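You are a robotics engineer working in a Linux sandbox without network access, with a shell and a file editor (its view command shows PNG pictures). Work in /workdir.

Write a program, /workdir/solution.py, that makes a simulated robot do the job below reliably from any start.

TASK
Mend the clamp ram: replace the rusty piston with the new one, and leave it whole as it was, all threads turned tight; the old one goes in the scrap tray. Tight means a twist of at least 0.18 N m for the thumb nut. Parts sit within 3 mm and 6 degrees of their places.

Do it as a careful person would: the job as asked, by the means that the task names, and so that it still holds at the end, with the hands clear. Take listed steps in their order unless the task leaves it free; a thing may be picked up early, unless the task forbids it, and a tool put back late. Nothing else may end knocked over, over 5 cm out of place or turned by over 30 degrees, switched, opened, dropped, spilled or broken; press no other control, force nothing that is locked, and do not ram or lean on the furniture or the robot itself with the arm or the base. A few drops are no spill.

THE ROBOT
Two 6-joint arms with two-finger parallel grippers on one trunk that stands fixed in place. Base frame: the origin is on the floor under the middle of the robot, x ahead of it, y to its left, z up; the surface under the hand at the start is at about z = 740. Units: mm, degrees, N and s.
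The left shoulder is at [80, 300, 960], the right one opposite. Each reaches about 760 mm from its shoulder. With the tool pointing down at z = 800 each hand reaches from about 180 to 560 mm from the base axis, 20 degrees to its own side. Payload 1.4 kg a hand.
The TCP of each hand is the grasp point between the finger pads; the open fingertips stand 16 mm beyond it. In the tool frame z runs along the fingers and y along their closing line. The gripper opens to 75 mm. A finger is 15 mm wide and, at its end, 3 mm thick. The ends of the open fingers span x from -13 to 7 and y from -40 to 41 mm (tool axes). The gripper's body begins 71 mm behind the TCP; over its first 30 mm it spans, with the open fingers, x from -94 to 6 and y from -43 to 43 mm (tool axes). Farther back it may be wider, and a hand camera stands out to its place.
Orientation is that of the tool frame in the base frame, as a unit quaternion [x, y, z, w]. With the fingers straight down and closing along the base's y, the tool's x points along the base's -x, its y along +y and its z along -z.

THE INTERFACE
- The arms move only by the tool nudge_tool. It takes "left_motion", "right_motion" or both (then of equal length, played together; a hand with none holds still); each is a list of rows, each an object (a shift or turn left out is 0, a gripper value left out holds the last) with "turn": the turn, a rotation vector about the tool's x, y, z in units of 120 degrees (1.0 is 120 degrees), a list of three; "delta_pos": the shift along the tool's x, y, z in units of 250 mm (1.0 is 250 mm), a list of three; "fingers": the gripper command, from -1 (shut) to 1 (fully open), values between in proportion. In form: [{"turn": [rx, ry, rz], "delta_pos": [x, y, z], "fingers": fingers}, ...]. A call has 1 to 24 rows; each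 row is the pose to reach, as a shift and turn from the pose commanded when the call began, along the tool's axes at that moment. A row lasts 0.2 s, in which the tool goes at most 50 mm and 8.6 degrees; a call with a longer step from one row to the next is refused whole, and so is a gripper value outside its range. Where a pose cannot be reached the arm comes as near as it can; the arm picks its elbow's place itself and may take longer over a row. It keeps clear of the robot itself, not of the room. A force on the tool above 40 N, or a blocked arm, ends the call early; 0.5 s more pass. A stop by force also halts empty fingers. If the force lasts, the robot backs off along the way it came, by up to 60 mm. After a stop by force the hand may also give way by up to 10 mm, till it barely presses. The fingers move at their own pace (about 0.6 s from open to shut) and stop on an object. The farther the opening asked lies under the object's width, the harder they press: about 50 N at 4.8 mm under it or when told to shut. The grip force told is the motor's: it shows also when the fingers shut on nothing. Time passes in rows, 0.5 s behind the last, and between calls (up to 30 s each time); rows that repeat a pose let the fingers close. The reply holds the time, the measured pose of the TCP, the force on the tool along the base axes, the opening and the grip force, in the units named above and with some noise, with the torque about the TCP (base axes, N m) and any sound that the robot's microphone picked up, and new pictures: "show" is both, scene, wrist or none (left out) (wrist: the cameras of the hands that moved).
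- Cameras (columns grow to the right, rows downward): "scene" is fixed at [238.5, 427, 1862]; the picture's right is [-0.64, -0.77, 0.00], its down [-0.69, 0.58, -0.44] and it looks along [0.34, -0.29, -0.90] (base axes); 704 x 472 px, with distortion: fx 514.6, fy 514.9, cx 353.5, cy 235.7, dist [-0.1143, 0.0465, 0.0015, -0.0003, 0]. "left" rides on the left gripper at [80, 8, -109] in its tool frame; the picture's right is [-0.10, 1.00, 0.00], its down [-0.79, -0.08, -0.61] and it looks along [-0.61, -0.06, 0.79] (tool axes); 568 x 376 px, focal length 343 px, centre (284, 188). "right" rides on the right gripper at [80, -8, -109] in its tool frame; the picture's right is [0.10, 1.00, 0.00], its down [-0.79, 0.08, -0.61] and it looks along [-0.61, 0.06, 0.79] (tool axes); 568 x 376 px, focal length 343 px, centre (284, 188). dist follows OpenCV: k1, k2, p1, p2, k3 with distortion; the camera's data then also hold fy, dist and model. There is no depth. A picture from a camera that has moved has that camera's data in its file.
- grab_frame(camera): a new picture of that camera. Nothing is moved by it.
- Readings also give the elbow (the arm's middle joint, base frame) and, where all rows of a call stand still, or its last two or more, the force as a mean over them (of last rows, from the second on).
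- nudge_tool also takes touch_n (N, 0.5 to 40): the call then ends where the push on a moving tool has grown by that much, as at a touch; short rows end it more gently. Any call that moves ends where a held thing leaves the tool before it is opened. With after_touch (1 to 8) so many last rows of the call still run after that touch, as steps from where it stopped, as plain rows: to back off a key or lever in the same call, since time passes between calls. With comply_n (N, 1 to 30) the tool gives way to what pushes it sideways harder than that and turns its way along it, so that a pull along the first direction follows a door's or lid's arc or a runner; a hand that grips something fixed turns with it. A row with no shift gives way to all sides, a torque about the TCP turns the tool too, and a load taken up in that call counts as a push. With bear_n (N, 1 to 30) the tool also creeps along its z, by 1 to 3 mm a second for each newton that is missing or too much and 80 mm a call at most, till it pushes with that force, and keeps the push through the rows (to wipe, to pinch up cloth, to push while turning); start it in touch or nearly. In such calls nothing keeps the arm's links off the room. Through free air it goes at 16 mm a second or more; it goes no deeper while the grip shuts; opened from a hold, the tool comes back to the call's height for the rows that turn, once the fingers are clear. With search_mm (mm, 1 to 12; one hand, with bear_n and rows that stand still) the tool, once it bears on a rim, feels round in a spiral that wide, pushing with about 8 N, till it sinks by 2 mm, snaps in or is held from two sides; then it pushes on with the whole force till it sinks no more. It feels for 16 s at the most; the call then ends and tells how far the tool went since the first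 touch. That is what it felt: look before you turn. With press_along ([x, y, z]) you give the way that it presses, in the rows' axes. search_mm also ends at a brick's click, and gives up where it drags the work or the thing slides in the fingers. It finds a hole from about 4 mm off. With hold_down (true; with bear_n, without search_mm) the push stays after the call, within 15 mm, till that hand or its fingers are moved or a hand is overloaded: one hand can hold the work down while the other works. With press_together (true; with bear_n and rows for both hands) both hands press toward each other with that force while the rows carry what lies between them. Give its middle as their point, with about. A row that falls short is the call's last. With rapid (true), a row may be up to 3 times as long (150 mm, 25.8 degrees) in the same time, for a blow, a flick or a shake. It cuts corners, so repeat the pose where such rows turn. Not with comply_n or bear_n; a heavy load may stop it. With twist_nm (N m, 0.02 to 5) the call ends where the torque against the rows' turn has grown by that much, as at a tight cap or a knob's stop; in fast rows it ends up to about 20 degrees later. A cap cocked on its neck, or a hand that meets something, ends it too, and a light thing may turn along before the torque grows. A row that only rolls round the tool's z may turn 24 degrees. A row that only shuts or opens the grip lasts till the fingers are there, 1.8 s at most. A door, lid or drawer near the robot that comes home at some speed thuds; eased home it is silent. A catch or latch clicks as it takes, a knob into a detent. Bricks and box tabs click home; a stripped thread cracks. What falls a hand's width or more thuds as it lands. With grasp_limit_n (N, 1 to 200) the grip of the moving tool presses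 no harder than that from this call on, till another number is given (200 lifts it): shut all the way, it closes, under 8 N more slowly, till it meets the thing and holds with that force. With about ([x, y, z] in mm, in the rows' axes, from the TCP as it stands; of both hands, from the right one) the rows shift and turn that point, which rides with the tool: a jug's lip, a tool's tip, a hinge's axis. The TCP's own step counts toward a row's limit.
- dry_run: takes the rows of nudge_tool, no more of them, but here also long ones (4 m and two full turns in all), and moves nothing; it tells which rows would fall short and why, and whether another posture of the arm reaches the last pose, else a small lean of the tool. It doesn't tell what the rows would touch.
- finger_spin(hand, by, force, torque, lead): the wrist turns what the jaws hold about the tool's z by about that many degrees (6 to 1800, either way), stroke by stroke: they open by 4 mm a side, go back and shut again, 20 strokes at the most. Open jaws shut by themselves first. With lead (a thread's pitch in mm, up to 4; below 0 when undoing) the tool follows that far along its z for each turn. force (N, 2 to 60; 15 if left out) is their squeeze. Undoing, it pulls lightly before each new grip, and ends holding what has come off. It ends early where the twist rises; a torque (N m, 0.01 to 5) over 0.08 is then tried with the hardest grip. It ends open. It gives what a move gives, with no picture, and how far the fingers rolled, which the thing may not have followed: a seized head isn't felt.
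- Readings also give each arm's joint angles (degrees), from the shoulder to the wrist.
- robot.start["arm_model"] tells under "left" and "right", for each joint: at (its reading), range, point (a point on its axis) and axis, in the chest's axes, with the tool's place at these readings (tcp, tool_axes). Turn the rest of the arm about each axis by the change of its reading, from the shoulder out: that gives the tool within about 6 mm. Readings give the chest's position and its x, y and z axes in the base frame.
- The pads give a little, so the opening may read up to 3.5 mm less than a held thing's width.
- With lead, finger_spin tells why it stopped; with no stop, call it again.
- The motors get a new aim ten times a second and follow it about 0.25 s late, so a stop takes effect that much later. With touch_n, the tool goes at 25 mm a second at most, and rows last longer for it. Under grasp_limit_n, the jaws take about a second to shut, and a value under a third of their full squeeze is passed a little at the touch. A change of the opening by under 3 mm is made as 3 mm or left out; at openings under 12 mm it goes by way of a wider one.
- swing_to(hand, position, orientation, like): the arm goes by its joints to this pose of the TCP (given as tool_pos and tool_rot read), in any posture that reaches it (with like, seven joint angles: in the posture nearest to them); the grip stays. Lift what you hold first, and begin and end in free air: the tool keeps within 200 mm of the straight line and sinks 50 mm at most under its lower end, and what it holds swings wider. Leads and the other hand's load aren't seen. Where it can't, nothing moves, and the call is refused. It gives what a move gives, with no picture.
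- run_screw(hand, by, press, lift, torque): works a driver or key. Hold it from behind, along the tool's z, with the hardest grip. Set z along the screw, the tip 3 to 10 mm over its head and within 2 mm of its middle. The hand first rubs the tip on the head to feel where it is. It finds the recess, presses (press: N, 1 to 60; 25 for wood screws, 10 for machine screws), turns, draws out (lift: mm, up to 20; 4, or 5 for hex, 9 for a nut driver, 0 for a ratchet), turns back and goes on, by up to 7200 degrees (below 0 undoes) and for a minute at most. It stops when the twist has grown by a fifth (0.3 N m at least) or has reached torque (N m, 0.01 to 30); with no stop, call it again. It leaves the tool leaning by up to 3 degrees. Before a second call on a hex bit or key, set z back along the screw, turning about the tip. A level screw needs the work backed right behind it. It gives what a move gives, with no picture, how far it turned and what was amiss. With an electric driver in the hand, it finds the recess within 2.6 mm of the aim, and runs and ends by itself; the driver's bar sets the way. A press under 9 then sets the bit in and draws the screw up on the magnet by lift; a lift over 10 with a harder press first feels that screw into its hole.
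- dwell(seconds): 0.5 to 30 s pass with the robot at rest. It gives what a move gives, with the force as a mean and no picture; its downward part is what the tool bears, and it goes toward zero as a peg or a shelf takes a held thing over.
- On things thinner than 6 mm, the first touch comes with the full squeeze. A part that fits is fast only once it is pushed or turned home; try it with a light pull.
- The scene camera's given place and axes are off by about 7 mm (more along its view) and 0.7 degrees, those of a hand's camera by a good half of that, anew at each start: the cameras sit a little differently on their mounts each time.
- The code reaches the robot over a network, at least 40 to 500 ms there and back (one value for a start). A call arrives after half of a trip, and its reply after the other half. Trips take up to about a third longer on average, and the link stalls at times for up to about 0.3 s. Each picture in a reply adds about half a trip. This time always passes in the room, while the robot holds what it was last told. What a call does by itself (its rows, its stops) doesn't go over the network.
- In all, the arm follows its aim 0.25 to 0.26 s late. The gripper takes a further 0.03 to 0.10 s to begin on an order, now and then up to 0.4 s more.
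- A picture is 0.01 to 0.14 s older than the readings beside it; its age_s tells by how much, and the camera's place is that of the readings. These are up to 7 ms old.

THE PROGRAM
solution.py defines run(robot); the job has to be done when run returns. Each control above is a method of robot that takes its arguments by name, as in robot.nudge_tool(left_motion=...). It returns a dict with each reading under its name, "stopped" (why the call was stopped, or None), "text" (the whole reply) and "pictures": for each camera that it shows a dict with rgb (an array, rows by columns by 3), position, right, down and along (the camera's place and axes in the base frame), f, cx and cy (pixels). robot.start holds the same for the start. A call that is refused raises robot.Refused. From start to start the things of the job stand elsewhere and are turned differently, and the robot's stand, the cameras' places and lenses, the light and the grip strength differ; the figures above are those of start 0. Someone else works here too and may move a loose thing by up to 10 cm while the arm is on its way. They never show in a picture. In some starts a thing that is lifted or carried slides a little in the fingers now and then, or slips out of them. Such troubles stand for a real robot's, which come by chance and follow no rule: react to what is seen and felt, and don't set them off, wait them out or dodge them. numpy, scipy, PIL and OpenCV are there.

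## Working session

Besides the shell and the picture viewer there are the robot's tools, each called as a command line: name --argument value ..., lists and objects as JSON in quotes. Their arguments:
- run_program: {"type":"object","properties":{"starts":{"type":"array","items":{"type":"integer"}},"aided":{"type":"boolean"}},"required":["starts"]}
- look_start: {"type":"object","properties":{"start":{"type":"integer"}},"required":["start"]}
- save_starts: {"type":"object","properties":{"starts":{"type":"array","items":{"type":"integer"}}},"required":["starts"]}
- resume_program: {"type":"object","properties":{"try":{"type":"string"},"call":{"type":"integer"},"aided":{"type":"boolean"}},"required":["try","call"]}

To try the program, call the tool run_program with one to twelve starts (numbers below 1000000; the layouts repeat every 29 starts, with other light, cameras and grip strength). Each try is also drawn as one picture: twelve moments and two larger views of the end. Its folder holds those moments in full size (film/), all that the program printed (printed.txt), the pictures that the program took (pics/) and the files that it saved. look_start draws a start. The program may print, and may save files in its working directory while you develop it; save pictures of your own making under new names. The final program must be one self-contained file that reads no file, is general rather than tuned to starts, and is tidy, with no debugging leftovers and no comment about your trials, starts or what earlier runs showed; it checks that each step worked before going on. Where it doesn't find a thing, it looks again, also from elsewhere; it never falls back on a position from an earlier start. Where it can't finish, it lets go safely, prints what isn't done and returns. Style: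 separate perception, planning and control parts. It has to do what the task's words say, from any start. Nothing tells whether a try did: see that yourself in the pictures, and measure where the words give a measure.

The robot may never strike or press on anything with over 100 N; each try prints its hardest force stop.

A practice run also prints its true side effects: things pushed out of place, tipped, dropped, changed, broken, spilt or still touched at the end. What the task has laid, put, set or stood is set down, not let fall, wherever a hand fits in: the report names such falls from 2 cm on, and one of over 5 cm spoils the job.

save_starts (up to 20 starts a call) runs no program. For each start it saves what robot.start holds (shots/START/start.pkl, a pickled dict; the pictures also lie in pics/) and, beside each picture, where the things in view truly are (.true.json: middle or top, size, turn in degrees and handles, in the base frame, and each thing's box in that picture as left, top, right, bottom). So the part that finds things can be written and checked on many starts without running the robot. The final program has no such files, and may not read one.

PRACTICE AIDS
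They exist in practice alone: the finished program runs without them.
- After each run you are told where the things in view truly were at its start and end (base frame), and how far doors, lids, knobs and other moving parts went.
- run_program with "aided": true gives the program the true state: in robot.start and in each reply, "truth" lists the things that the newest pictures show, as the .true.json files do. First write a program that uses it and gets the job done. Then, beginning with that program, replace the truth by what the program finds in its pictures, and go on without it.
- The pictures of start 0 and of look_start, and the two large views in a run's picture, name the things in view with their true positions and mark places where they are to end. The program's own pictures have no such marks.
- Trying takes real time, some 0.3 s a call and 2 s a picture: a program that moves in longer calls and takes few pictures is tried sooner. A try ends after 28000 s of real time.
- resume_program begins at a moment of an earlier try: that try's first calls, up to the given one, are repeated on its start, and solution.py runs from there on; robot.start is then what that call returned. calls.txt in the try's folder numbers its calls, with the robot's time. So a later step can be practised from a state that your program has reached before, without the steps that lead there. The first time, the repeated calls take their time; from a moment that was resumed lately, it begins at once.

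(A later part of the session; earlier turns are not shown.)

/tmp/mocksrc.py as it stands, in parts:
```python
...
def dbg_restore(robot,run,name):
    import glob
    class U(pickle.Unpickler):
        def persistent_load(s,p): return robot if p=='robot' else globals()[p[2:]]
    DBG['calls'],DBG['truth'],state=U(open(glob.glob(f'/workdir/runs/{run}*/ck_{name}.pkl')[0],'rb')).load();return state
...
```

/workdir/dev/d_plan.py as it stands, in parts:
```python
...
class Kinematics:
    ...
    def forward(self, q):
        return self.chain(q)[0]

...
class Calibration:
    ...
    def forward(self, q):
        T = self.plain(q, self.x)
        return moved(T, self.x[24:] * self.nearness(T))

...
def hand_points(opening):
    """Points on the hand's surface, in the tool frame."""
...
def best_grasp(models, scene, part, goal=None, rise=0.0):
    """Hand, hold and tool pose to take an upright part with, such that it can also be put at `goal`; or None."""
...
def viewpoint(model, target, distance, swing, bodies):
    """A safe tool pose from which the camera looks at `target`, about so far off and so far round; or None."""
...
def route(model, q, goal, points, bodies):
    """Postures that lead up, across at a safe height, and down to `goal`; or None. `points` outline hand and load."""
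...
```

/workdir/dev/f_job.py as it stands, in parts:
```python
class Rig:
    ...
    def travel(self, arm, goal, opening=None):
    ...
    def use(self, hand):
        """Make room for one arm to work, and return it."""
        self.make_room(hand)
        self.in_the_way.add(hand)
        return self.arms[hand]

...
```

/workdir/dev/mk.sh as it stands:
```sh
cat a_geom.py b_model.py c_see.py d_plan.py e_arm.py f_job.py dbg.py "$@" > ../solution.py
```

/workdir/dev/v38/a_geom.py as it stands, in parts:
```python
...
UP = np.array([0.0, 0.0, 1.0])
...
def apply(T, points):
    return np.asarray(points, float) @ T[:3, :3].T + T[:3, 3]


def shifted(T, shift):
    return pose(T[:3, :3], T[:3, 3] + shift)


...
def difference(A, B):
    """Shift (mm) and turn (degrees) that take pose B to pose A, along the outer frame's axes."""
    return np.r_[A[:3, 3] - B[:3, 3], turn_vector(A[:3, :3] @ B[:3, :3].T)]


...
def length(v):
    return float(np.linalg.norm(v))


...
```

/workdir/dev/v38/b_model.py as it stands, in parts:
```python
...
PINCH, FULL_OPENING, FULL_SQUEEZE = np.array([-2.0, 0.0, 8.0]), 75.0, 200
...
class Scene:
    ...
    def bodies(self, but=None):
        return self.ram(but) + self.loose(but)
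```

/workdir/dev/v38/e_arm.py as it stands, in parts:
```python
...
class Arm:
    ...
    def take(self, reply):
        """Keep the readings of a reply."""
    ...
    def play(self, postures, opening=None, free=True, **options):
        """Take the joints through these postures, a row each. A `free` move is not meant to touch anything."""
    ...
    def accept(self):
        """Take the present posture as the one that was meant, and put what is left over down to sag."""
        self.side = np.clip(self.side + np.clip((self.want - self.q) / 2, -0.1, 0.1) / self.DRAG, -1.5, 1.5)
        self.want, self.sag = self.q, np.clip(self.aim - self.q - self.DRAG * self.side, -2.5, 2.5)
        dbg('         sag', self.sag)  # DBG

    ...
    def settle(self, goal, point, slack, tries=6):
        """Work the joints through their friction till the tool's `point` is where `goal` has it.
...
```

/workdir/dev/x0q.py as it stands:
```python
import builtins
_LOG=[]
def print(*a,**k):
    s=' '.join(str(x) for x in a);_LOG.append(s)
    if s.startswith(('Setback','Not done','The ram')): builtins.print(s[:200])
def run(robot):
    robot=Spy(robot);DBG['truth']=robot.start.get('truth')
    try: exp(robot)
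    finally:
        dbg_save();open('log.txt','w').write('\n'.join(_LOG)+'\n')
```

```bash
cd /workdir/runs; for s in 136 138 141; do echo == $s; grep -a -n "Setback" 038_start$s/log.txt; done; grep -a -n -B22 -A3 "Setback" 038_start136/log.txt | grep -v " sag " | cut -c1-200 | head -60
```

```text
== 136
588:Setback: the fingers met something
901:Setback: the right thumb nut is not where it was
1465:Setback: the right thumb nut is not where it was
== 138
928:Setback: the left hand met something
939:Setback: the ram head is not where it was
969:Setback: the left hand met something
980:Setback: the ram head is not where it was
1347:Setback: the left hand met something
== 141
597:Setback: the left hand met something
937:Setback: the fingers met something
566-[233]   fit new piston 0.4 90 [0.3  0.98 0.77 0.94 0.33 1.  ]
567-[233]   fit new piston 0.33 76 [0.32 0.98 0.77 0.94 0.35 1.  ]
568-[233]   fit new piston 0.33 76 [0.32 0.98 0.77 0.94 0.36 1.  ]
569-   LEVEL new piston 0
570-DONE fit the new piston 524.6 496.1
571-CHECKPOINT 6 call 233
572-[234] 532.9 r nudge 20   p [-120.9 -432.8  260.8] F [2.2 0.1 1. ] Tz 0.02 w 33.3 0.0  
574-PICK ram head left 30.11 16.0 tilt 0.0
575-[235] 535.5 l nudge 9   p [ 21.9 218.5 193. ] F [ 8.  -1.1  1.7] Tz -0.04 w 33.2 0.0  
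577-[236]   fit ram 0.65 116 [1.15 2.24 1.89 0.53 0.38 0.31]
578-   sight left [ 0.12 -0.85 -1.01  0.08  0.11 -0.17]
579-[236]   fit ram head 0.99 194 [0.73 0.19 0.95 0.46 0.41 0.25]
580-[237] 540.2 l nudge 15  71.8 p [147.6 206.1  43.9] F [10.9 -1.  -1.3] Tz -0.02 w 72.1 0.0  
582-[238]   fit ram head 0.93 169 [0.16 0.08 0.2  0.32 0.24 0.08]
583-      settle [ 3.94 -1.05  0.06  0.06 -0.98 -0.36]
584-[239] 541.9 l nudge 1   p [151.5 206.8  44.7] F [ 2.2  0.7 -0.7] Tz -0.04 w 72.1 0.0  
586-      settle [-0.12  0.15 -0.03 -0.06 -0.11 -0.07]
587-[240] 543.8 l nudge 5   p [157.2 205.3  38.4] F [0.3 0.1 1. ] Tz 0.03 w 72.1 0.0  
588:Setback: the fingers met something
589-[241] 544.9 l restart 0   p [156.5 205.6  40. ] F [ 0.8  0.  -1.8] Tz -0.03 w 72.1 0.1  
591-PICK ram head left 29.83 16.0 tilt 0.0
--
879-[339]   fit left thumb nut 0.91 74 [0.23 0.61 0.45 0.63 0.67 1.  ]
880-[339]   fit left thumb nut 0.92 75 [0.23 0.61 0.45 0.63 0.67 1.  ]
881-[339]   fit left thumb nut 0.91 74 [0.23 0.61 0.45 0.63 0.68 1.  ]
882-[339]   fit left thumb nut 0.18 15 [0.29 0.75 0.65 0.98 0.97 1.  ]
883-[339]   fit left thumb nut 0.12 11 [0.29 0.8  0.88 0.98 0.98 1.  ]
884-[339]   fit left thumb nut 0.1 9 [0.33 0.83 0.88 0.95 0.98 1.  ]
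885-   LEVEL left thumb nut 0.6
886-[340] 746.5 l nudge 10 {'rapid': True} 0 p [ -1.2  49.8 131.5] F [ 0.2 -1.3  1.5] Tz 0.13 w 24.1 56.3  
887-[341] 749.2 l nudge 9 {'rapid': True} 36.4 p [ -1.8  40.8 130.6] F [-6.6  6.2 -1.5] Tz -0.05 w 36.2 0.0  
889-DONE screw on the left thumb nut 749.2 623.4
890-CHECKPOINT 4 call 341
891-PICK right thumb nut left -14.78 0.0 tilt 0.0
892-[342] 754.7 l nudge 20   p [ -0.  148.  163.8] F [ 2.4 -1.1  1.8] Tz 0.0 w 36.2 0.0  
894-[343]   fit ram 0.75 449 [0.26 0.24 0.25 0.08 0.07 0.08]
895-   sight left [-1.1   0.04 -1.42 -0.29 -0.48  0.29]
896-[343]   fit right thumb nut 0.47 39 [ 0.98  0.38  1.89  0.69  0.69 10.  ]
897-[343]   fit right thumb nut 0.47 39 [ 0.98  0.38  1.89  0.69  0.69 10.  ]
898-[343]   fit right thumb nut 0.08 7 [ 1.48  0.66  1.98  0.7   0.7  10.  ]
899-[343]   fit right thumb nut 0.47 39 [ 0.98  0.38  1.89  0.69  0.69 10.  ]
900-[343]   fit right thumb nut 0.06 5 [ 1.49  0.75  1.99  0.7   0.7  10.  ]
901:Setback: the right thumb nut is not where it was
902-[344] 757.1 l restart 0   p [ -1.7 147.  160.6] F [ 3.5 -1.1  1.8] Tz 0.05 w 36.2 0.0  
904-[345] 758.4 l nudge 2   p [-25.5 155.1 203.3] F [ 8.5 -2.4  2.5] Tz 0.01 w 36.2 0.0  
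--
1443-cand 0.98 [ 68. 128.   0.]
1444-[348]   fit right thumb nut 0.99 95 [ 0.81  0.53  1.64  0.67  0.66 10.  ]
1445-[348]   fit right thumb nut 0.99 95 [ 0.81  0.53  1.64  0.67  0.66 10.  ]
1446-   option 0.0 [ 70.33 129.18  -1.71] -0.0 0.99 95 0.95
1447-[349] 797.5 l nudge 15   p [  1.7 187.1 183.9] F [ 9.5 -2.8  2.5] Tz 0.05 w 36.2 0.0  
1449-[350]   fit ram 0.66 270 [0.49 0.41 0.43 0.1  0.12 0.13]
1450-   sight left [ 0.57 -0.29 -1.07 -0.23 -0.04 -0.04]
1451-cand 0.62 [ 68. 131.   0.]
1452-[350]   fit right thumb nut 1.0 94 [ 0.7   0.65  1.64  0.68  0.67 10.  ]
1453-[350]   fit right thumb nut 1.0 94 [ 0.7   0.65  1.64  0.68  0.67 10.  ]
1454-   option 0.0 [ 69.87 129.8   -0.1 ] 0.0 1.0 94 0.57
1455-PICK right thumb nut left -15.0 0.0 tilt 0.0
1456-[351] 801.5 l nudge 7   p [ -3.5 148.3 165.2] F [ 3.1 -0.4  1.3] Tz -0.07 w 36.2 0.0  
1458-[352]   fit ram 0.76 461 [0.27 0.24 0.24 0.08 0.07 0.09]
```

```bash
cd /workdir/runs; sed -n 574,625p 038_start136/log.txt | grep -av "^cand\|option" | cut -c1-170; echo ....; sed -n 1455,1470p 038_start136/log.txt | cut -c1-170
```

```text
PICK ram head left 30.11 16.0 tilt 0.0
[235] 535.5 l nudge 9   p [ 21.9 218.5 193. ] F [ 8.  -1.1  1.7] Tz -0.04 w 33.2 0.0  
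         sag [ 0.14 -0.39  0.15 -0.15  0.06  0.27]
[236]   fit ram 0.65 116 [1.15 2.24 1.89 0.53 0.38 0.31]
   sight left [ 0.12 -0.85 -1.01  0.08  0.11 -0.17]
[236]   fit ram head 0.99 194 [0.73 0.19 0.95 0.46 0.41 0.25]
[237] 540.2 l nudge 15  71.8 p [147.6 206.1  43.9] F [10.9 -1.  -1.3] Tz -0.02 w 72.1 0.0  
         sag [ 0.08 -1.42  0.17 -0.13  0.    0.16]
[238]   fit ram head 0.93 169 [0.16 0.08 0.2  0.32 0.24 0.08]
      settle [ 3.94 -1.05  0.06  0.06 -0.98 -0.36]
[239] 541.9 l nudge 1   p [151.5 206.8  44.7] F [ 2.2  0.7 -0.7] Tz -0.04 w 72.1 0.0  
         sag [ 0.06 -1.44  0.16 -0.11 -0.03  0.12]
      settle [-0.12  0.15 -0.03 -0.06 -0.11 -0.07]
[240] 543.8 l nudge 5   p [157.2 205.3  38.4] F [0.3 0.1 1. ] Tz 0.03 w 72.1 0.0  
Setback: the fingers met something
[241] 544.9 l restart 0   p [156.5 205.6  40. ] F [ 0.8  0.  -1.8] Tz -0.03 w 72.1 0.1  
         sag [ 0.09 -1.34  0.14 -0.32  0.04  0.13]
PICK ram head left 29.83 16.0 tilt 0.0
[242] 548.9 l nudge 15   p [ 21.9 216.9 199.6] F [ 4.7 -0.4  2.2] Tz 0.0 w 72.1 0.2  
         sag [ 0.02 -0.13  0.02 -0.06 -0.05 -0.4 ]
[243]   fit ram 0.64 114 [1.06 2.19 1.98 0.52 0.39 0.29]
   sight left [-0.03 -0.98 -0.55  0.08 -0.21  0.19]
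[243]   fit ram head 0.99 247 [0.67 0.14 0.85 0.39 0.39 0.21]
[244] 553.6 l nudge 15  71.8 p [149.5 205.5  48.5] F [4.7 0.1 0.5] Tz -0.04 w 72.1 0.1  
         sag [-0.04 -0.57  0.03  0.15  0.02 -0.18]
[245]   fit ram head 0.93 152 [0.21 0.1  0.23 0.38 0.28 0.09]
      settle [ 2.1  -0.11  0.02  0.26 -0.17  0.42]
[246] 556.3 l nudge 6   p [152.  206.9  29.4] F [-5.7  0.8  0.7] Tz -0.04 w 72.1 0.1  
         sag [-0.02  0.2  -0.22  0.09  0.15 -0.09]
[247]   fit ram head 0.91 174 [0.13 0.07 0.14 0.27 0.2  0.07]
      settle [-0.36  0.68 -6.83  0.36  0.42  0.27]
[248] 558.0 l nudge 1   p [153.8 207.   25.3] F [-2.   0.6  1.3] Tz -0.03 w 72.1 0.0  
         sag [-0.    0.43 -0.24  0.34  0.37  0.01]
      settle [-2.32  0.73 -2.86  0.29  0.64  0.27]
[249] 559.3 l nudge 1   p [147.5 208.1  19.6] F [-10.7   1.3   0.1] Tz 0.05 w 72.1 0.1  
         sag [-0.03  0.26 -0.27 -0.22  0.27  0.02]
      settle [ 3.81 -0.43  2.83 -0.18 -0.86  0.04]
[250] 560.4 l nudge 1   p [152.8 208.6  21.3] F [10.  -1.  -1.2] Tz -0.02 w 72.1 0.0  
         sag [ 0.01  0.1  -0.15 -0.1   0.24  0.02]
      settle [-0.93 -0.19  1.31 -0.16  0.17  0.04]
[251] 561.8 l nudge 2  0 p [149.8 207.4  20.3] F [-6.2  0.7 -1. ] Tz -0.0 w 49.8 55.8  
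[252] 564.0 l nudge 7   p [144.4 208.8  31.9] F [ 0.2  0.6 -4.7] Tz -0.03 w 49.8 56.1  
   lift lag [ -8.1    0.17 -15.88   0.31   2.22  -0.02] drift [-6.22  0.44 11.78  0.23  1.8  -0.07]
         sag [-0.04 -1.32 -0.67 -0.15  0.17 -0.  ]
[253]   fit ram head 0.95 158 [0.11 0.06 0.19 0.3  0.12 0.1 ]
   hold change True [-0.16 -0.1   1.63  0.26 -0.54 -0.06]
[254] 570.4 l nudge 24   p [ 34.7  37.7 196.9] F [ 3.9 -1.7 -0.2] Tz 0.06 w 49.8 56.1  
[255] 572.2 l nudge 5   p [  1.8   3.6 199.7] F [ 8.3 -4.3  0.3] Tz 0.08 w 49.8 55.8  
         sag [-0.01 -1.21 -0.48 -0.12  0.04 -0.05]
[256]   fit ram head 0.88 145 [0.09 0.07 0.15 0.25 0.12 0.09]
   hold change True [0.02 0.04 0.06 0.02 0.01 0.01]
[257] 575.8 l nudge 7   p [-95.6  58.1 215.7] F [ 4.8 -2.3 -0.9] Tz 0.0 w 49.8 56.2  
....
PICK right thumb nut left -15.0 0.0 tilt 0.0
[351] 801.5 l nudge 7   p [ -3.5 148.3 165.2] F [ 3.1 -0.4  1.3] Tz -0.07 w 36.2 0.0  
         sag [ 0.05  0.05 -0.05  0.04  0.08  0.18]
[352]   fit ram 0.76 461 [0.27 0.24 0.24 0.08 0.07 0.09]
   sight left [-0.23  0.47 -0.57 -0.18 -0.42  0.18]
[352]   fit right thumb nut 0.45 38 [ 1.01  0.43  1.92  0.69  0.69 10.  ]
[352]   fit right thumb nut 0.44 37 [ 1.    0.43  1.92  0.69  0.69 10.  ]
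[352]   fit right thumb nut 0.08 7 [ 1.24  1.19  1.97  0.7   0.7  10.  ]
[352]   fit right thumb nut 0.11 9 [ 1.53  0.69  1.99  0.7   0.7  10.  ]
[352]   fit right thumb nut 0.06 5 [ 1.65  1.01  1.99  0.7   0.7  10.  ]
Setback: the right thumb nut is not where it was
[353] 804.0 l restart 0   p [ -3.1 150.3 165.7] F [-0.2  0.9  0.3] Tz -0.01 w 36.2 0.1  
         sag [0.06 0.04 0.   0.01 0.03 0.16]
[354] 805.3 l nudge 2   p [-26.7 154.6 202.2] F [ 3.9 -1.   0.9] Tz -0.02 w 36.2 0.1  
         sag [ 0.04 -0.    0.01  0.05  0.1   0.19]
[355]   fit ram 0.82 627 [0.31 0.26 0.29 0.07 0.07 0.08]
```

```bash
cd /workdir/runs; sed -n 905,1000p 038_start138/log.txt | grep -av "^cand\|option\|sag" | cut -c1-170; echo ....; sed -n 1325,1352p 038_start138/log.txt | grep -av "^cand\|option\|sag"| cut -c1-170
```

```text
[241]   fit new piston 0.35 81 [0.3  0.97 0.7  0.89 0.32 1.  ]
[241]   fit new piston 0.3 76 [0.31 0.98 0.7  0.9  0.33 1.  ]
   LEVEL new piston 0.71
DONE fit the new piston 555.2 526.0
CHECKPOINT 6 call 241
[242] 563.1 r nudge 20   p [-128.1 -480.8  266.2] F [ 3.4 -0.6  2. ] Tz 0.04 w 33.3 0.0  
PICK ram head left 15.16 0.0 tilt 0.0
[243] 565.9 l nudge 10   p [ 35.3 256.7 169.5] F [-3.1 -0.9 -0.3] Tz -0.05 w 33.0 0.0  
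[244]   fit ram head 0.96 176 [0.52 0.13 0.89 0.59 0.41 0.19]
[245] 569.5 l nudge 11  71.8 p [ 99.7 265.   32.8] F [13.7  1.9 -2.8] Tz -0.03 w 72.0 0.1  
[246]   fit ram head 0.41 80 [0.52 0.15 0.32 0.68 0.46 0.12]
[246]   fit ram head 0.43 79 [0.28 0.1  0.33 0.67 0.51 0.14]
[246]   fit ram head 0.83 171 [0.14 0.07 0.25 0.43 0.23 0.1 ]
      settle [11.83  3.28  0.09  0.71 -2.6  -0.57]
[247] 571.5 l nudge 2   p [117.4 271.3  47.4] F [11.5  2.1 -1.1] Tz -0.07 w 72.0 0.1  
      settle [ -3.88  -0.56 -11.88  -0.31   1.7   -0.12]
[248] 572.8 l nudge 2   p [115.5 271.1  39.8] F [6.3 0.5 1.2] Tz 0.01 w 72.0 0.0  
      settle [-2.48 -0.37 -5.86 -0.23  1.17 -0.09]
Setback: the left hand met something
[249] 573.8 l restart 0   p [114.8 271.1  41. ] F [1.9 1.1 0.4] Tz 0.04 w 72.0 0.1  
PICK ram head left 15.36 8.0 tilt 0.0
[250] 576.9 l nudge 11   p [ 39.  257.9 164.6] F [10.9  2.1  1.7] Tz 0.03 w 72.0 0.0  
[251]   fit ram head 0.14 27 [1.02 0.52 1.98 0.69 0.69 0.59]
[251]   fit ram head 0.22 43 [0.93 0.4  1.64 0.68 0.67 0.42]
[251]   fit ram head 0.13 26 [1.08 0.51 1.75 0.68 0.63 0.55]
[251]   fit ram head 0.14 27 [1.01 0.52 1.97 0.69 0.69 0.59]
[251]   fit ram head 0.08 12 [1.31 0.55 1.74 0.69 0.63 0.71]
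Setback: the ram head is not where it was
[252] 578.9 l restart 0   p [ 41.1 262.  157.5] F [-3.3 -0.2 -1.8] Tz -0.02 w 72.0 0.0  
[253] 580.6 l nudge 4   p [ 16.1 254.7 206.5] F [11.   1.8  3.5] Tz 0.06 w 72.0 0.0  
[254]   fit ram 0.74 72 [2.91 2.66 2.74 0.62 0.59 0.44]
   sight left [-0.39 -0.54 -1.2   0.03  0.27  0.05]
[254]   fit ram head 0.98 252 [0.54 0.15 0.96 0.5  0.39 0.16]
[254]   fit ram head 0.97 250 [0.53 0.14 0.93 0.5  0.39 0.16]
[255] 583.8 l nudge 7   p [ 24.1 294.  188.2] F [-6.5 -2.  -1.7] Tz 0.04 w 72.0 0.1  
[256]   fit ram 0.71 128 [2.82 2.28 2.73 0.56 0.46 0.4 ]
   sight left [ 0.91 -3.37 -0.16  0.63 -0.26  0.01]
[256]   fit ram head 0.95 232 [0.49 0.18 0.9  0.51 0.43 0.23]
[256]   fit ram head 0.95 232 [0.49 0.18 0.9  0.51 0.43 0.23]
PICK ram head left 15.52 0.0 tilt 0.0
[257] 587.1 l nudge 7   p [ 32.2 255.2 165.3] F [-8.4 -1.5 -2.3] Tz -0.04 w 72.0 0.1  
[258]   fit ram head 0.92 190 [0.5  0.13 0.84 0.58 0.41 0.17]
[259] 590.6 l nudge 11  71.8 p [101.4 268.9  39.1] F [13.1  1.6 -0.6] Tz 0.0 w 72.0 0.0  
[260]   fit ram head 0.82 170 [0.15 0.07 0.27 0.44 0.24 0.09]
      settle [10.32  3.03  0.06  0.46 -1.85 -0.08]
[261] 592.3 l nudge 2   p [120.4 270.9  56.8] F [-3.5  0.9 -0.5] Tz -0.02 w 72.0 0.1  
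      settle [ -8.86  -1.33 -19.4   -0.63   2.52  -0.15]
Setback: the left hand met something
[262] 593.3 l restart 0   p [121.  272.1  58.3] F [-2.6 -1.6 -0.4] Tz -0.01 w 72.0 0.0  
PICK ram head left 15.46 8.0 tilt 0.0
[263] 596.4 l nudge 11   p [ 36.2 256.9 165.1] F [9.7 2.  2.4] Tz 0.02 w 72.0 0.1  
[264]   fit ram head 0.23 44 [0.9  0.41 1.57 0.68 0.66 0.43]
[264]   fit ram head 0.23 44 [0.9  0.41 1.58 0.68 0.66 0.43]
[264]   fit ram head 0.14 28 [1.03 0.53 1.99 0.69 0.7  0.6 ]
[264]   fit ram head 0.19 37 [1.06 0.4  1.69 0.69 0.66 0.61]
[264]   fit ram head 0.23 44 [0.9  0.41 1.58 0.68 0.66 0.44]
Setback: the ram head is not where it was
[265] 598.4 l restart 0   p [ 37.3 257.8 160.2] F [-3.1 -1.4 -0.9] Tz 0.01 w 72.0 0.0  
[266] 599.6 l nudge 2   p [ 17.3 254.1 203.2] F [1.4 0.4 0.2] Tz 0.02 w 72.0 0.1  
[267]   fit ram 0.74 67 [2.91 2.63 2.79 0.62 0.6  0.46]
   sight left [ 0.52 -1.2  -1.31 -0.01  0.12 -0.08]
[267]   fit ram head 0.97 202 [0.57 0.15 1.   0.6  0.43 0.2 ]
[267]   fit ram head 0.97 202 [0.57 0.15 0.99 0.6  0.43 0.19]
[268] 602.8 l nudge 7   p [ 23.2 292.9 186.7] F [-2.2 -0.8  1.1] Tz 0.05 w 72.0 0.1  
[269]   fit ram 0.73 136 [2.64 2.2  2.65 0.57 0.44 0.38]
   sight left [ 0.33 -2.11  0.9   0.47 -0.05  0.  ]
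[269]   fit ram head 0.96 235 [0.49 0.18 0.89 0.51 0.43 0.23]
[269]   fit ram head 0.96 234 [0.49 0.18 0.89 0.5  0.44 0.23]
PICK ram head left 15.49 0.0 tilt 0.0
[270] 606.1 l nudge 7   p [ 33.2 256.5 166.9] F [-2.6  0.1  0.9] Tz -0.05 w 72.0 0.1  
....
[378]   fit right thumb nut 0.99 96 [ 0.37  0.11  0.7   0.59  0.56 10.  ]
      settle [-3.07 -0.94 -0.01  0.06  0.45 -0.5 ]
[379] 813.7 l nudge 1   p [-16.2 308.5  51.2] F [-4.  -1.3  0.6] Tz 0.03 w 47.6 0.1  
      settle [ 4.1   1.19  1.8   0.49 -0.84 -0.05]
[380] 814.7 l nudge 1   p [-11.5 309.2  51.4] F [ 5.5  1.8 -2.9] Tz -0.01 w 47.6 0.0  
      settle [0.31 0.11 1.94 0.14 0.07 0.18]
[381] 816.7 l nudge 6   p [-10.9 310.7  24.3] F [-0.8  0.3  2.4] Tz 0.0 w 47.6 0.0  
[382]   fit right thumb nut 0.98 97 [ 0.36  0.1   0.53  0.57  0.55 10.  ]
      settle [-1.31 -1.23 -3.11 -0.09  0.67  0.14]
[383] 818.2 l nudge 1   p [-12.3 308.7  21.4] F [-1.8 -0.4  0.8] Tz -0.02 w 47.6 0.1  
      settle [ 0.48  0.06  0.35 -0.11  0.13  0.13]
[384] 820.0 l nudge 2  0 p [-12.5 309.5  21.3] F [-0.9 -0.7  0.5] Tz 0.05 w 24.1 59.2  
[385] 821.8 l nudge 5   p [-15.2 307.3  31.3] F [-0.1  0.2 -3.7] Tz -0.01 w 24.1 58.7  
   lift lag [-2.96 -1.05 -4.02 -0.36  0.6  -0.01] drift [-3.58 -1.23  9.13 -0.26  0.71 -0.01]
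[386]   fit right thumb nut 0.98 59 [0.48 0.12 0.7  0.67 0.84 1.02]
   hold change True [ 0.01 -0.03  0.53  0.08  0.07 -0.  ]
[387] 828.1 l nudge 24   p [ 15.6 -57.9 210. ] F [-11.4   8.4  -7. ] Tz 0.02 w 24.1 59.2  
Setback: the left hand met something
[388] 829.1 l restart 0   p [ 18.5 -59.5 212.3] F [-0.6  0.2 -0.7] Tz 0.05 w 24.1 58.8  
[389] 831.0 l nudge 5   p [ -2.6 -42.1 168.4] F [ 5.  -4.6 -0. ] Tz 0.0 w 24.1 58.9  
[390]   fit ram 0.63 113 [0.27 0.18 0.49 0.16 0.15 0.23]
```

```bash
cd /workdir; cd runs; grep -a "PARK" 038_start136/log.txt 038_start138/log.txt 038_start141/log.txt; sed -n 585,600p 038_start141/log.txt | cut -c1-170;  sed -n 920,940p 038_start141/log.txt | cut -c1-170; cat ../dev/lg.py; cat ../dev/k4.py
```

```text
038_start136/log.txt:PARK [-10. 150.   0.] 0.0
038_start136/log.txt:PARK [-10. 310.   0.] 0.0
038_start136/log.txt:PARK [ 70. 130.   0.] 0.0
038_start136/log.txt:PARK [150. 210.   0.] 0.0
038_start138/log.txt:PARK [-10. 150.   0.] 0.0
038_start138/log.txt:PARK [-10. 230.   0.] 0.0
038_start138/log.txt:PARK [-10. 310.   0.] 0.0
038_start138/log.txt:PARK [110. 270.   0.] 0.0
038_start141/log.txt:PARK [-10. 250.   0.] 0.0
038_start141/log.txt:PARK [ 90. 110.   0.] 0.0
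038_start141/log.txt:PARK [ -10. -150.    0.] 0.0
038_start141/log.txt:PARK [110. 270.   0.] 0.0
         sag [-0.    0.14 -0.08  0.02 -0.08 -0.12]
[235]   fit ram head 0.87 188 [0.38 0.14 0.62 0.54 0.42 0.32]
[236] 462.3 l nudge 19  71.8 p [111.  269.2  37.2] F [12.1  3.9 -1.4] Tz -0.0 w 72.4 0.0  
         sag [ 0.03 -2.14  0.18  0.2  -0.1   0.21]
[237]   fit ram head 0.86 168 [0.06 0.11 0.23 0.2  0.49 0.08]
      settle [-1.96 -2.4   0.02  0.75 -1.72  0.36]
[238] 463.4 l nudge 1   p [111.1 266.5  49.9] F [10.6  4.2 -1.8] Tz -0.02 w 72.4 0.1  
         sag [-0.02 -0.08 -1.11  0.74 -0.13  0.15]
      settle [ -1.61  -2.26 -10.94   0.08  -0.11   0.28]
[239] 464.4 l nudge 2   p [111.3 267.1  45.4] F [-0.1  0.3  1.2] Tz -0.05 w 72.4 0.0  
         sag [-0.02 -0.12  0.48 -0.46 -0.13 -0.01]
      settle [-2.92 -0.95 -8.13  0.    0.08 -0.14]
Setback: the left hand met something
[240] 465.1 l restart 0   p [110.2 267.2  43.3] F [-4.1 -1.4 -1. ] Tz -0.01 w 72.4 0.2  
         sag [ 0.02 -0.14  0.03 -0.17 -0.1   0.04]
PICK ram head left -269.8 0.0 tilt 0.0
PICK right thumb nut left -30.49 0.0 tilt 0.0
[346] 660.0 l nudge 24   p [-63.3 -95.6 205.5] F [ 2.9 -2.9  1.8] Tz 0.04 w 36.1 0.0  
[347] 661.5 l nudge 4   p [ -65.6 -104.2  161. ] F [ 5.3 -4.   2.4] Tz -0.02 w 36.1 0.0  
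         sag [-0.02  0.03 -0.61  0.62  0.   -0.13]
[348]   fit ram 0.62 184 [0.41 0.33 0.34 0.13 0.11 0.17]
   sight left [ 0.07  0.97 -1.1   0.28 -0.07 -0.28]
[348]   fit right thumb nut 1.0 96 [ 0.65  0.61  1.44  0.65  0.65 10.  ]
[349] 665.2 l nudge 13  47.4 p [ -13.  -148.4   49. ] F [ 3.4 -2.6  1. ] Tz -0.01 w 47.1 0.1  
         sag [ 0.01 -0.43 -0.03  0.02  0.08  0.  ]
[350]   fit ram 0.84 99 [0.86 0.36 0.77 0.42 0.5  0.18]
   sight left [-0.52 -0.51  2.29 -0.6   0.43  0.17]
[350]   fit right thumb nut 1.0 97 [ 0.32  0.23  0.65  0.59  0.59 10.  ]
      settle [ 3.39  0.8   0.02 -0.02 -0.65  0.3 ]
[351] 666.2 l nudge 1   p [ -11.  -147.8   47. ] F [-3.8  3.2  0.5] Tz -0.06 w 47.1 0.0  
         sag [ 0.06 -0.45 -0.34  0.25  0.   -0.01]
      settle [ 0.51 -0.95  2.53 -0.22 -0.05  0.13]
[352] 667.9 l nudge 6   p [  -8.9 -151.4   29.3] F [0.3 0.1 2.2] Tz -0.06 w 47.1 0.0  
Setback: the fingers met something
[353] 668.7 l restart 0   p [  -9.3 -150.9   30.5] F [-6.1  5.6 -0.5] Tz -0.0 w 47.1 0.0  
         sag [ 0.03 -0.4  -0.33  0.07  0.02  0.01]
PICK right thumb nut left -30.49 0.0 tilt 0.0
import pickle,glob,sys,numpy as np
np.set_printoptions(suppress=True,linewidth=200,precision=2)
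for r in sys.argv[1:]:
  log=pickle.load(open(glob.glob(f'../runs/{r}*')[0]+'/log.pkl','rb'))
  for h in('left','right'):
    L=[l for l in log if l[1]==h and not l[5] and l[7]>3 and not l[6]]
    lead=np.array([l[2]-l[4] for l in L]);side=np.array([l[3] for l in L])
    print(r,h,len(L))
    for sg in(1,-1):
        print('  side',sg,'mean',np.array([lead[side[:,j]==sg,j].mean() for j in range(6)]),'sd',np.array([lead[side[:,j]==sg,j].std() for j in range(6)]))
from kin import *
import pickle
np.set_printoptions(suppress=True,linewidth=200,precision=2)
for run in('005_start12','005_start2'):
    log=pickle.load(open(f'../runs/{run}/log.pkl','rb'));st=log[0][2];K=Kin(st,'left');A=[];B=[]
    for t,h,r in log[1:]:
        if h!='left':continue
        qj=np.array(r['left_joint angles'])[K.idx]
        M=pose(Rot.from_quat(r['left_tool_rot']).as_matrix(),r['left_tool_pos'])
        q=K.ik(M,qj)[0];qc=K.ik(r['cmd'],q)[0];T,J,P=K.fk(q,True)
        tau=J[:3].T@np.array(r['left_contact_force'])/1000+J[3:].T@np.array(r['left_torque'])
        A.append(qc-qj);B.append(tau)
        if run[-2:]=='12' and t=='small': print(qj,q-qj,'lag',qc-qj,'tau',tau)
    A=np.array(A);B=np.array(B)
    for j in range(6):
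        c=np.polyfit(np.radians(A[:,j]),-B[:,j],1);print(j,c,np.std(np.polyval(c,np.radians(A[:,j]))+B[:,j]).round(3),B[:,j].std().round(3))
```

```bash
cd /workdir/dev; cat x10.py; cat x9.py; cat > x11.py <<'E'
def exp(robot):
    import json
    run=open('/workdir/dev/which.txt').read().split()
    job=dbg_restore(robot,run[0],run[1]);sc=job.scene;part=sc.head
    hand,hold,tool=best_grasp(job.models,sc,part,part.seat,part.guided+20);arm=job.use(hand)
    above=(part.top-apply(tool,PINCH)[2]+25)*UP
    def spaced(path,pace,ease,sweep=6.0):
        self=arm
        path = np.array([self.want] + list(path))
        poses = [self.kinematics.forward(q) for q in path]
        steps = [difference(b, a) for a, b in zip(poses, poses[1:])]
        cost = np.array([max(length(s[:3]) / pace, length(s[3:]) / sweep, np.abs(d).max() / (sweep + 1), 1e-3)
                         for s, d in zip(steps, np.diff(path, axis=0))])
        marks = np.r_[0, np.cumsum(cost)]
        count = int(np.ceil(marks[-1])) + (1+ease//2 if marks[-1] > 1.5 else 0)
        speeds = np.minimum(1, np.minimum(np.arange(1, count + 1)/3, np.arange(count, 0, -1)/ease))
        at = np.cumsum(speeds) / speeds.sum() * marks[-1]
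        return list(np.array([np.interp(at, marks, joint) for joint in path.T]).T)
    for ease,pause in ((3,0),(3,4),(6,2),(10,2),(3,0),(3,4),(6,2),(10,2)):
        job.travel(arm,viewpoint(arm.model,apply(part.pose,part.height/3*UP),260+part.height/2,0,sc.bodies()))
        goal=shifted(tool,above)
        path=route(arm.model,arm.want,goal,hand_points(75),sc.bodies())
        arm.play(spaced(path,35,ease)+[path[-1]]*pause,72,free=False)
        builtins.print(ease,pause,'end',difference(arm.tool,goal)[:3],'q',arm.q-arm.want,'F',arm.force)
        arm.accept()
        arm.take(robot.dwell(seconds=1))
        builtins.print('     dwell',difference(arm.tool,goal)[:3],'sag',arm.sag,'F',arm.force)
        try: arm.settle(goal,PINCH,(2.5,3,2,3),1)
        except Setback: pass
        builtins.print('     settled',difference(arm.tool,goal)[:3],'sag',arm.sag,'F',arm.force)
E
echo 138 6 | sed 's/^/038_start/' > which.txt; sh mk.sh x0q.py x11.py; grep -a CHECKPOINT ../runs/038_start138/log.txt | sed -n 8,10p
```

```text
def exp(robot):
    job=dbg_restore(robot,'038_start161','10');arm=job.arms['left'];arm.take(robot.start)
    import builtins
    def burst(tag):
        P=[]
        for i in range(13):
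            o=robot.grab_frame(camera='left');P.append((o.get('time'),o['pictures']['left']))
            if i>8: time.sleep(.4)
        out=[]
        for t,d in P:
            p=Picture(d);p.hide_hand(arm.mount,arm.opening);q=arm.kinematics.refine(arm.q,p.told_pose@inverse(MOUNT['left']),0.001);p.camera=arm.model.forward(q)@arm.mount
            fit=fit_camera(p,job.scene.ram(),job.scene.loose(),arm.mount,True);out.append((t,p.camera@inverse(arm.mount),arm.model.forward(q),d.get('age_s')))
        builtins.print(tag,arm.reply['time'])
        for t,T,M,a in out: builtins.print('  ',t,a,difference(T,out[-1][1])[[0,1,2,4]].round(1),'motors',difference(M,out[-1][2])[:3].round(1))
    burst('replayed')
    arm.restart();T=arm.tool
    job.travel(arm,shifted(T,[70,130,20]));job.travel(arm,T);burst('travel')
    arm.rise(30);arm.rise(-30,pace=8);burst('rise')
def exp(robot):
    job=dbg_restore(robot,'035_start119',CK)
    for p in job.scene.parts:
        if p.last_seen is not None and p.last_seen.ndim==1: p.last_seen=pose(p=p.last_seen)
    if CK=='1': job.scene.pad.lose()
    steps=job.steps()[-2:]
    Job.steps=lambda s:steps
    job.do()
CHECKPOINT 7 call 202
CHECKPOINT 6 call 241
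CHECKPOINT 5 call 315
```

resume_program --try "038_start138" --call 241

```text
start 138: the program ran to its end; ended at 643 s after 32 calls; force stops 0; side effects: none; picture: runs/041_start138/film.png
truly, at the start (base frame, mm): new piston middle [543.0, 254.0, 816.0], turned 86.0 degrees; ram head middle [435.0, 110.0, 852.0], turned -90.0 degrees; rubber pad middle [435.0, 110.0, 908.0], turned -90.0 degrees; thumb nut middle [435.0, 155.0, 871.0], turned -90.0 degrees; thumb nut middle [435.0, 65.0, 871.0], turned -90.0 degrees; ram scrap top [485.0, -190.0, 756.0], turned -90.0 degrees; scrap tray middle [485.0, -190.0, 767.0], turned -90.0 degrees; ram barrel middle [435.0, 110.0, 815.0], turned -90.0 degrees; ram kit board middle [505.0, 110.0, 752.0], turned -90.0 degrees; ram leaflet middle [788.0, 408.0, 873.0], turned -87.0 degrees
truly, at the end (base frame, mm): new piston middle [436.0, 110.0, 846.0], turned 57.0 degrees; ram head middle [542.0, 379.0, 762.0], turned 15.0 degrees; rubber pad middle [426.0, 259.0, 764.0], turned -135.0 degrees; thumb nut middle [423.0, 339.0, 760.0], turned 18.0 degrees; thumb nut middle [423.0, 418.0, 760.0], turned 158.0 degrees; rusty piston middle [493.0, -187.0, 820.0], turned -121.0 degrees; ram scrap top [485.0, -190.0, 756.0], turned -90.0 degrees; ram leaflet middle [788.0, 408.0, 873.0], turned -87.0 degrees; ram kit board middle [505.0, 110.0, 752.0], turned -90.0 degrees; ram barrel middle [435.0, 110.0, 815.0], turned -90.0 degrees; scrap tray middle [485.0, -190.0, 767.0], turned -90.0 degrees
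3 0 end [-2.17 -0.92 -7.11] q [ 0.13  2.31 -2.66  1.75 -0.16  0.11] F [-10.22  -1.37  -0.04]
     dwell [-0.37 -0.53 -5.74] sag [-0.15 -1.54  1.14 -0.95 -0.06 -0.15] F [-0.19  0.51 -0.5 ]
     settled [-0.68 -0.55  0.92] sag [-0.1  -1.22  1.08 -0.97 -0.03 -0.11] F [-7.62 -1.79 -1.84]
3 4 end [-4.7  -1.71 -8.22] q [ 0.01  1.13  0.09  0.39  0.   -0.06] F [5.01 1.13 0.42]
     dwell [-4.71 -1.71 -8.22] sag [-0.13 -0.95  0.76 -0.41 -0.09 -0.24] F [ 6.52  1.42 -0.07]
     settled [-1.15 -0.32  0.1 ] sag [-0.04 -0.21 -0.61  0.33  0.01 -0.2 ] F [13.33  1.64 -1.05]
6 2 end [-3.48 -1.14 -7.58] q [-0.02  0.95  0.21  0.07  0.09 -0.23] F [9.23 2.08 0.14]
     dwell [-4.09 -1.23 -8.95] sag [-0.04 -1.15  0.83 -0.48 -0.05 -0.08] F [ 6.82  1.62 -0.77]
     settled [ 0.05 -0.72  1.74] sag [-0.01 -0.71  0.1  -0.1  -0.06 -0.06] F [ 0.4 -0.3 -0.7]
10 2 end [ 1.57 -1.35  1.84] q [ 0.11  0.45 -1.2   0.7  -0.05 -0.06] F [1.4  0.17 1.41]
     dwell [ 1.48 -1.35  1.75] sag [-0.08 -0.56  1.53 -0.79 -0.08 -0.09] F [ 1.09 -0.23  1.6 ]
     settled [ 1.48 -1.35  1.75] sag [-0.08 -0.56  1.53 -0.79 -0.08 -0.09] F [ 1.09 -0.23  1.6 ]
3 0 end [ -6.66  -2.5  -13.76] q [-0.02  1.4   0.91 -0.19  0.04 -0.07] F [11.63  1.95 -0.55]
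     dwell [ -6.76  -2.71 -10.77] sag [-0.06 -1.16  0.05  0.18 -0.02 -0.15] F [-4.5  -0.24 -0.92]
     settled [0.93 0.18 3.98] sag [-0.02 -0.78  0.84 -0.6   0.01 -0.14] F [-3.01 -1.25 -2.12]
3 4 end [-3.75 -0.94 -6.66] q [-0.11  0.05  1.72 -0.9   0.05 -0.17] F [ 5.92  1.03 -1.17]
     dwell [-3.75 -0.94 -6.66] sag [-0.05 -0.58 -0.84  0.44 -0.04 -0.12] F [ 5.91  0.53 -0.18]
     settled [ 0.54 -0.28  1.63] sag [-0.03 -0.64 -0.1  -0.1  -0.03 -0.09] F [-8.31 -1.28 -1.13]
6 2 end [-3.81 -1.53 -9.84] q [ 0.01  1.85 -0.97  0.81 -0.14 -0.27] F [11.32  1.46 -0.26]
     dwell [-3.9  -1.53 -9.93] sag [-0.03 -2.29  1.52 -0.83  0.    0.02] F [ 8.73  1.7  -1.06]
     settled [ 2.25 -0.77  8.39] sag [-0.08 -1.19  1.4  -0.78 -0.01  0.02] F [12.93  2.43 -0.14]
10 2 end [-1.59 -0.55 -3.17] q [-0.07  0.15  0.62 -0.32  0.19 -0.15] F [7.7  0.3  0.13]
     dwell [-1.68 -0.64 -3.17] sag [-0.12 -1.35  0.67 -0.48 -0.04 -0.16] F [ 5.81  0.63 -0.68]
     settled [ 0.49 -0.37  2.66] sag [-0.1  -0.72  0.1  -0.07 -0.04 -0.15] F [ 7.51  0.51 -1.17]
```

```bash
cd /workdir/dev; python3 ov.py 038_start136 3 2 184,60,384,260 343 343r 352 350; sed -n 1470,2200p ../runs/038_start136/log.txt | grep -a "PICK\|^\[3[5-6].\] [0-9]\|Setback\|option" | cut -c1-150 | head -20; sed -n 341,400p c_see.py
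```

```text
   option 0.0 [-103.08  -19.16    0.05] -0.0 0.08 7 0.67
   option 0.0 [-102.74  -12.52  -11.94] -0.0 0.08 6 0.68
   option 51.0 [-101.95  -23.93    5.74] 94.65 0.1 8 0.68
   option 51.0 [-102.47    7.52    5.6 ] -93.73 0.12 6 0.67
   option 51.0 [-102.24  -28.75   -6.28] 93.28 0.09 7 0.69
   option 51.0 [-111.37  -16.28   -6.37] -18.9 0.09 9 0.69
   option 90.0 [-111.75  -21.09   12.83] 28.15 0.11 11 0.69
   option 90.0 [-90.08 -28.86  13.08] -178.12 0.18 16 0.62
   option 90.0 [-91.17 -32.41   0.92] 169.81 0.17 11 0.67
   option 90.0 [-111.47  -29.4     0.86] 29.61 0.11 12 0.69
   option 180.0 [-102.94  -11.54   17.85] -180.0 0.15 9 0.68
   option 180.0 [-102.67  -19.48    5.86] -180.0 0.15 10 0.68
   option 0.0 [244.78  97.5   -0.02] 0.0 0.19 15 0.48
   option 0.0 [258.43  94.65 -12.04] 0.0 0.2 16 0.49
   option 51.0 [242.13  93.33   5.14] 145.61 0.34 22 0.44
   option 51.0 [243.06 100.13   5.45] -171.33 0.3 22 0.43
   option 51.0 [254.88  90.59  -6.9 ] 145.47 0.34 22 0.43
   option 51.0 [256.63  98.02  -7.17] -167.99 0.29 22 0.43
   option 90.0 [232.38  94.93  12.32] 78.42 0.4 39 0.43
   option 90.0 [246.79  97.04  12.31] 169.98 0.24 21 0.44
            return best
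    if tries > 1 and 20 < tilt_of(guess) < 160:
        pivot = pose(p=apply(best[0], part.mark.centre))
        for start in [pivot @ pose(turn([0, 0, yaw])) @ inverse(pivot) @ best[0] for yaw in (-9, -4, 4, 9)]:
            best = fit_from(start)
    return best


def colour_match(picture, part, T, others):
    """How well the picture has the part's colours where the part, so placed, would show them; 0 if it is hidden."""
    bodies = in_view(picture, [(part.solids, T)] + others)
    outline = picture.pixels(apply(bodies[0][1], part.outline))
    pixels = np.dstack(np.meshgrid(*np.linspace(outline.min(0), outline.max(0), 60).T)).reshape(-1, 2)
    face = cast(bodies, picture.rays(pixels))[1]
    colours = np.where(picture.shows(pixels) & (face < 3 * len(part.solids)), colours_of(bodies, face), "none")
    rgb = picture.sample(pixels[None])[0]
    matches = {colour: likeness(rgb[colours == colour], colour).mean()
               for colour in (part.mark.colour, "steel") if (colours == colour).sum() > 30}
    return min(matches.values()) if part.mark.colour in matches else 0.0


def greyed(picture, bodies, colours):
    """A copy of the picture in which the bodies have lost these colours."""
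    height, width = picture.hidden.shape
    u, v = np.meshgrid(np.arange(1.5, width, 4), np.arange(1.5, height, 4))
    face = cast(in_view(picture, bodies), picture.rays(np.c_[u.ravel(), v.ravel()]))[1]
    mask = cv2.dilate(np.uint8(np.isin(colours_of(bodies, face), colours).reshape(u.shape)), np.ones((5, 5)))
    result = copy.copy(picture)
    result.image = np.where(cv2.resize(mask, (width, height))[..., None], np.float32(100), picture.image)
    return result


def fit_propped(picture, part, guess, others):
    """The pose of a part that lies about as guessed but is propped up by something, and the fit."""
    centre, fits = apply(guess, part.mark.centre), []
    nearer = (picture.camera[:3, 3] - centre) / (picture.camera[2, 3] - centre[2])
    for tilt, axis in itertools.product((10, 22), guess[:3, :2].T.tolist() + (-guess[:3, :2].T).tolist()):
        frame = pose(p=centre + nearer * part.radius * np.radians(tilt) / 2)
        start = frame @ pose(turn(tilt * np.array(axis))) @ shifted(guess, -centre)
        fits.append(fit_part(picture, part, start, others, frame, [9, 9, 5, 9, 9, 9], (14, 10, 7, 5, 3, 2, 2)))
    return max(fits, key=lambda pair: pair[1].merit)


def postures_at(picture, part, spot, others):
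    """Fits of a part whose widest piece shows at `spot`, on whatever is there and in each way it can lie."""
    eye, fits = picture.camera[:3, 3], []
    ray = apply(spot, part.mark.centre) - eye
    depth, face = cast(in_view(picture, others), (ray @ picture.camera[:3, :3])[None])
    levels = [max(eye[2] + depth[0] * ray[2], 0)] if face[0] >= 0 and face[0] % 3 == 2 else []
    outside = (np.abs(spot[:2, 3] - BOARD.centre[:2]) - BOARD.half[:2]).max()
    for tilt, level in itertools.product(part.tilts, [0] * int(outside < 20) + [TABLE] * int(outside > -10) + levels):
        rough = []
        for yaw in range(0, 360, 24) if tilt % 180 else (heading_of(spot),):
            guess = shifted(part.resting(tilt, yaw), level * UP)
            guess[:2, 3] += (eye + ray * (apply(guess, part.mark.centre) - eye)[2] / ray[2])[:2]
            if gap_to(apply(guess, part.outline), others) > -6 or not tilt:
                rough.append(fit_nearby(picture, part, guess, others, 1))
        for guess, _ in sorted(rough, key=lambda pair: -pair[1].merit)[:2]:
            fits.append(fit_nearby(picture, part, guess, others))
        if any(fit.share > (0.75 if part.height > 100 else 0.9) and fit.found > part.least_seen for _, fit in fits):
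```

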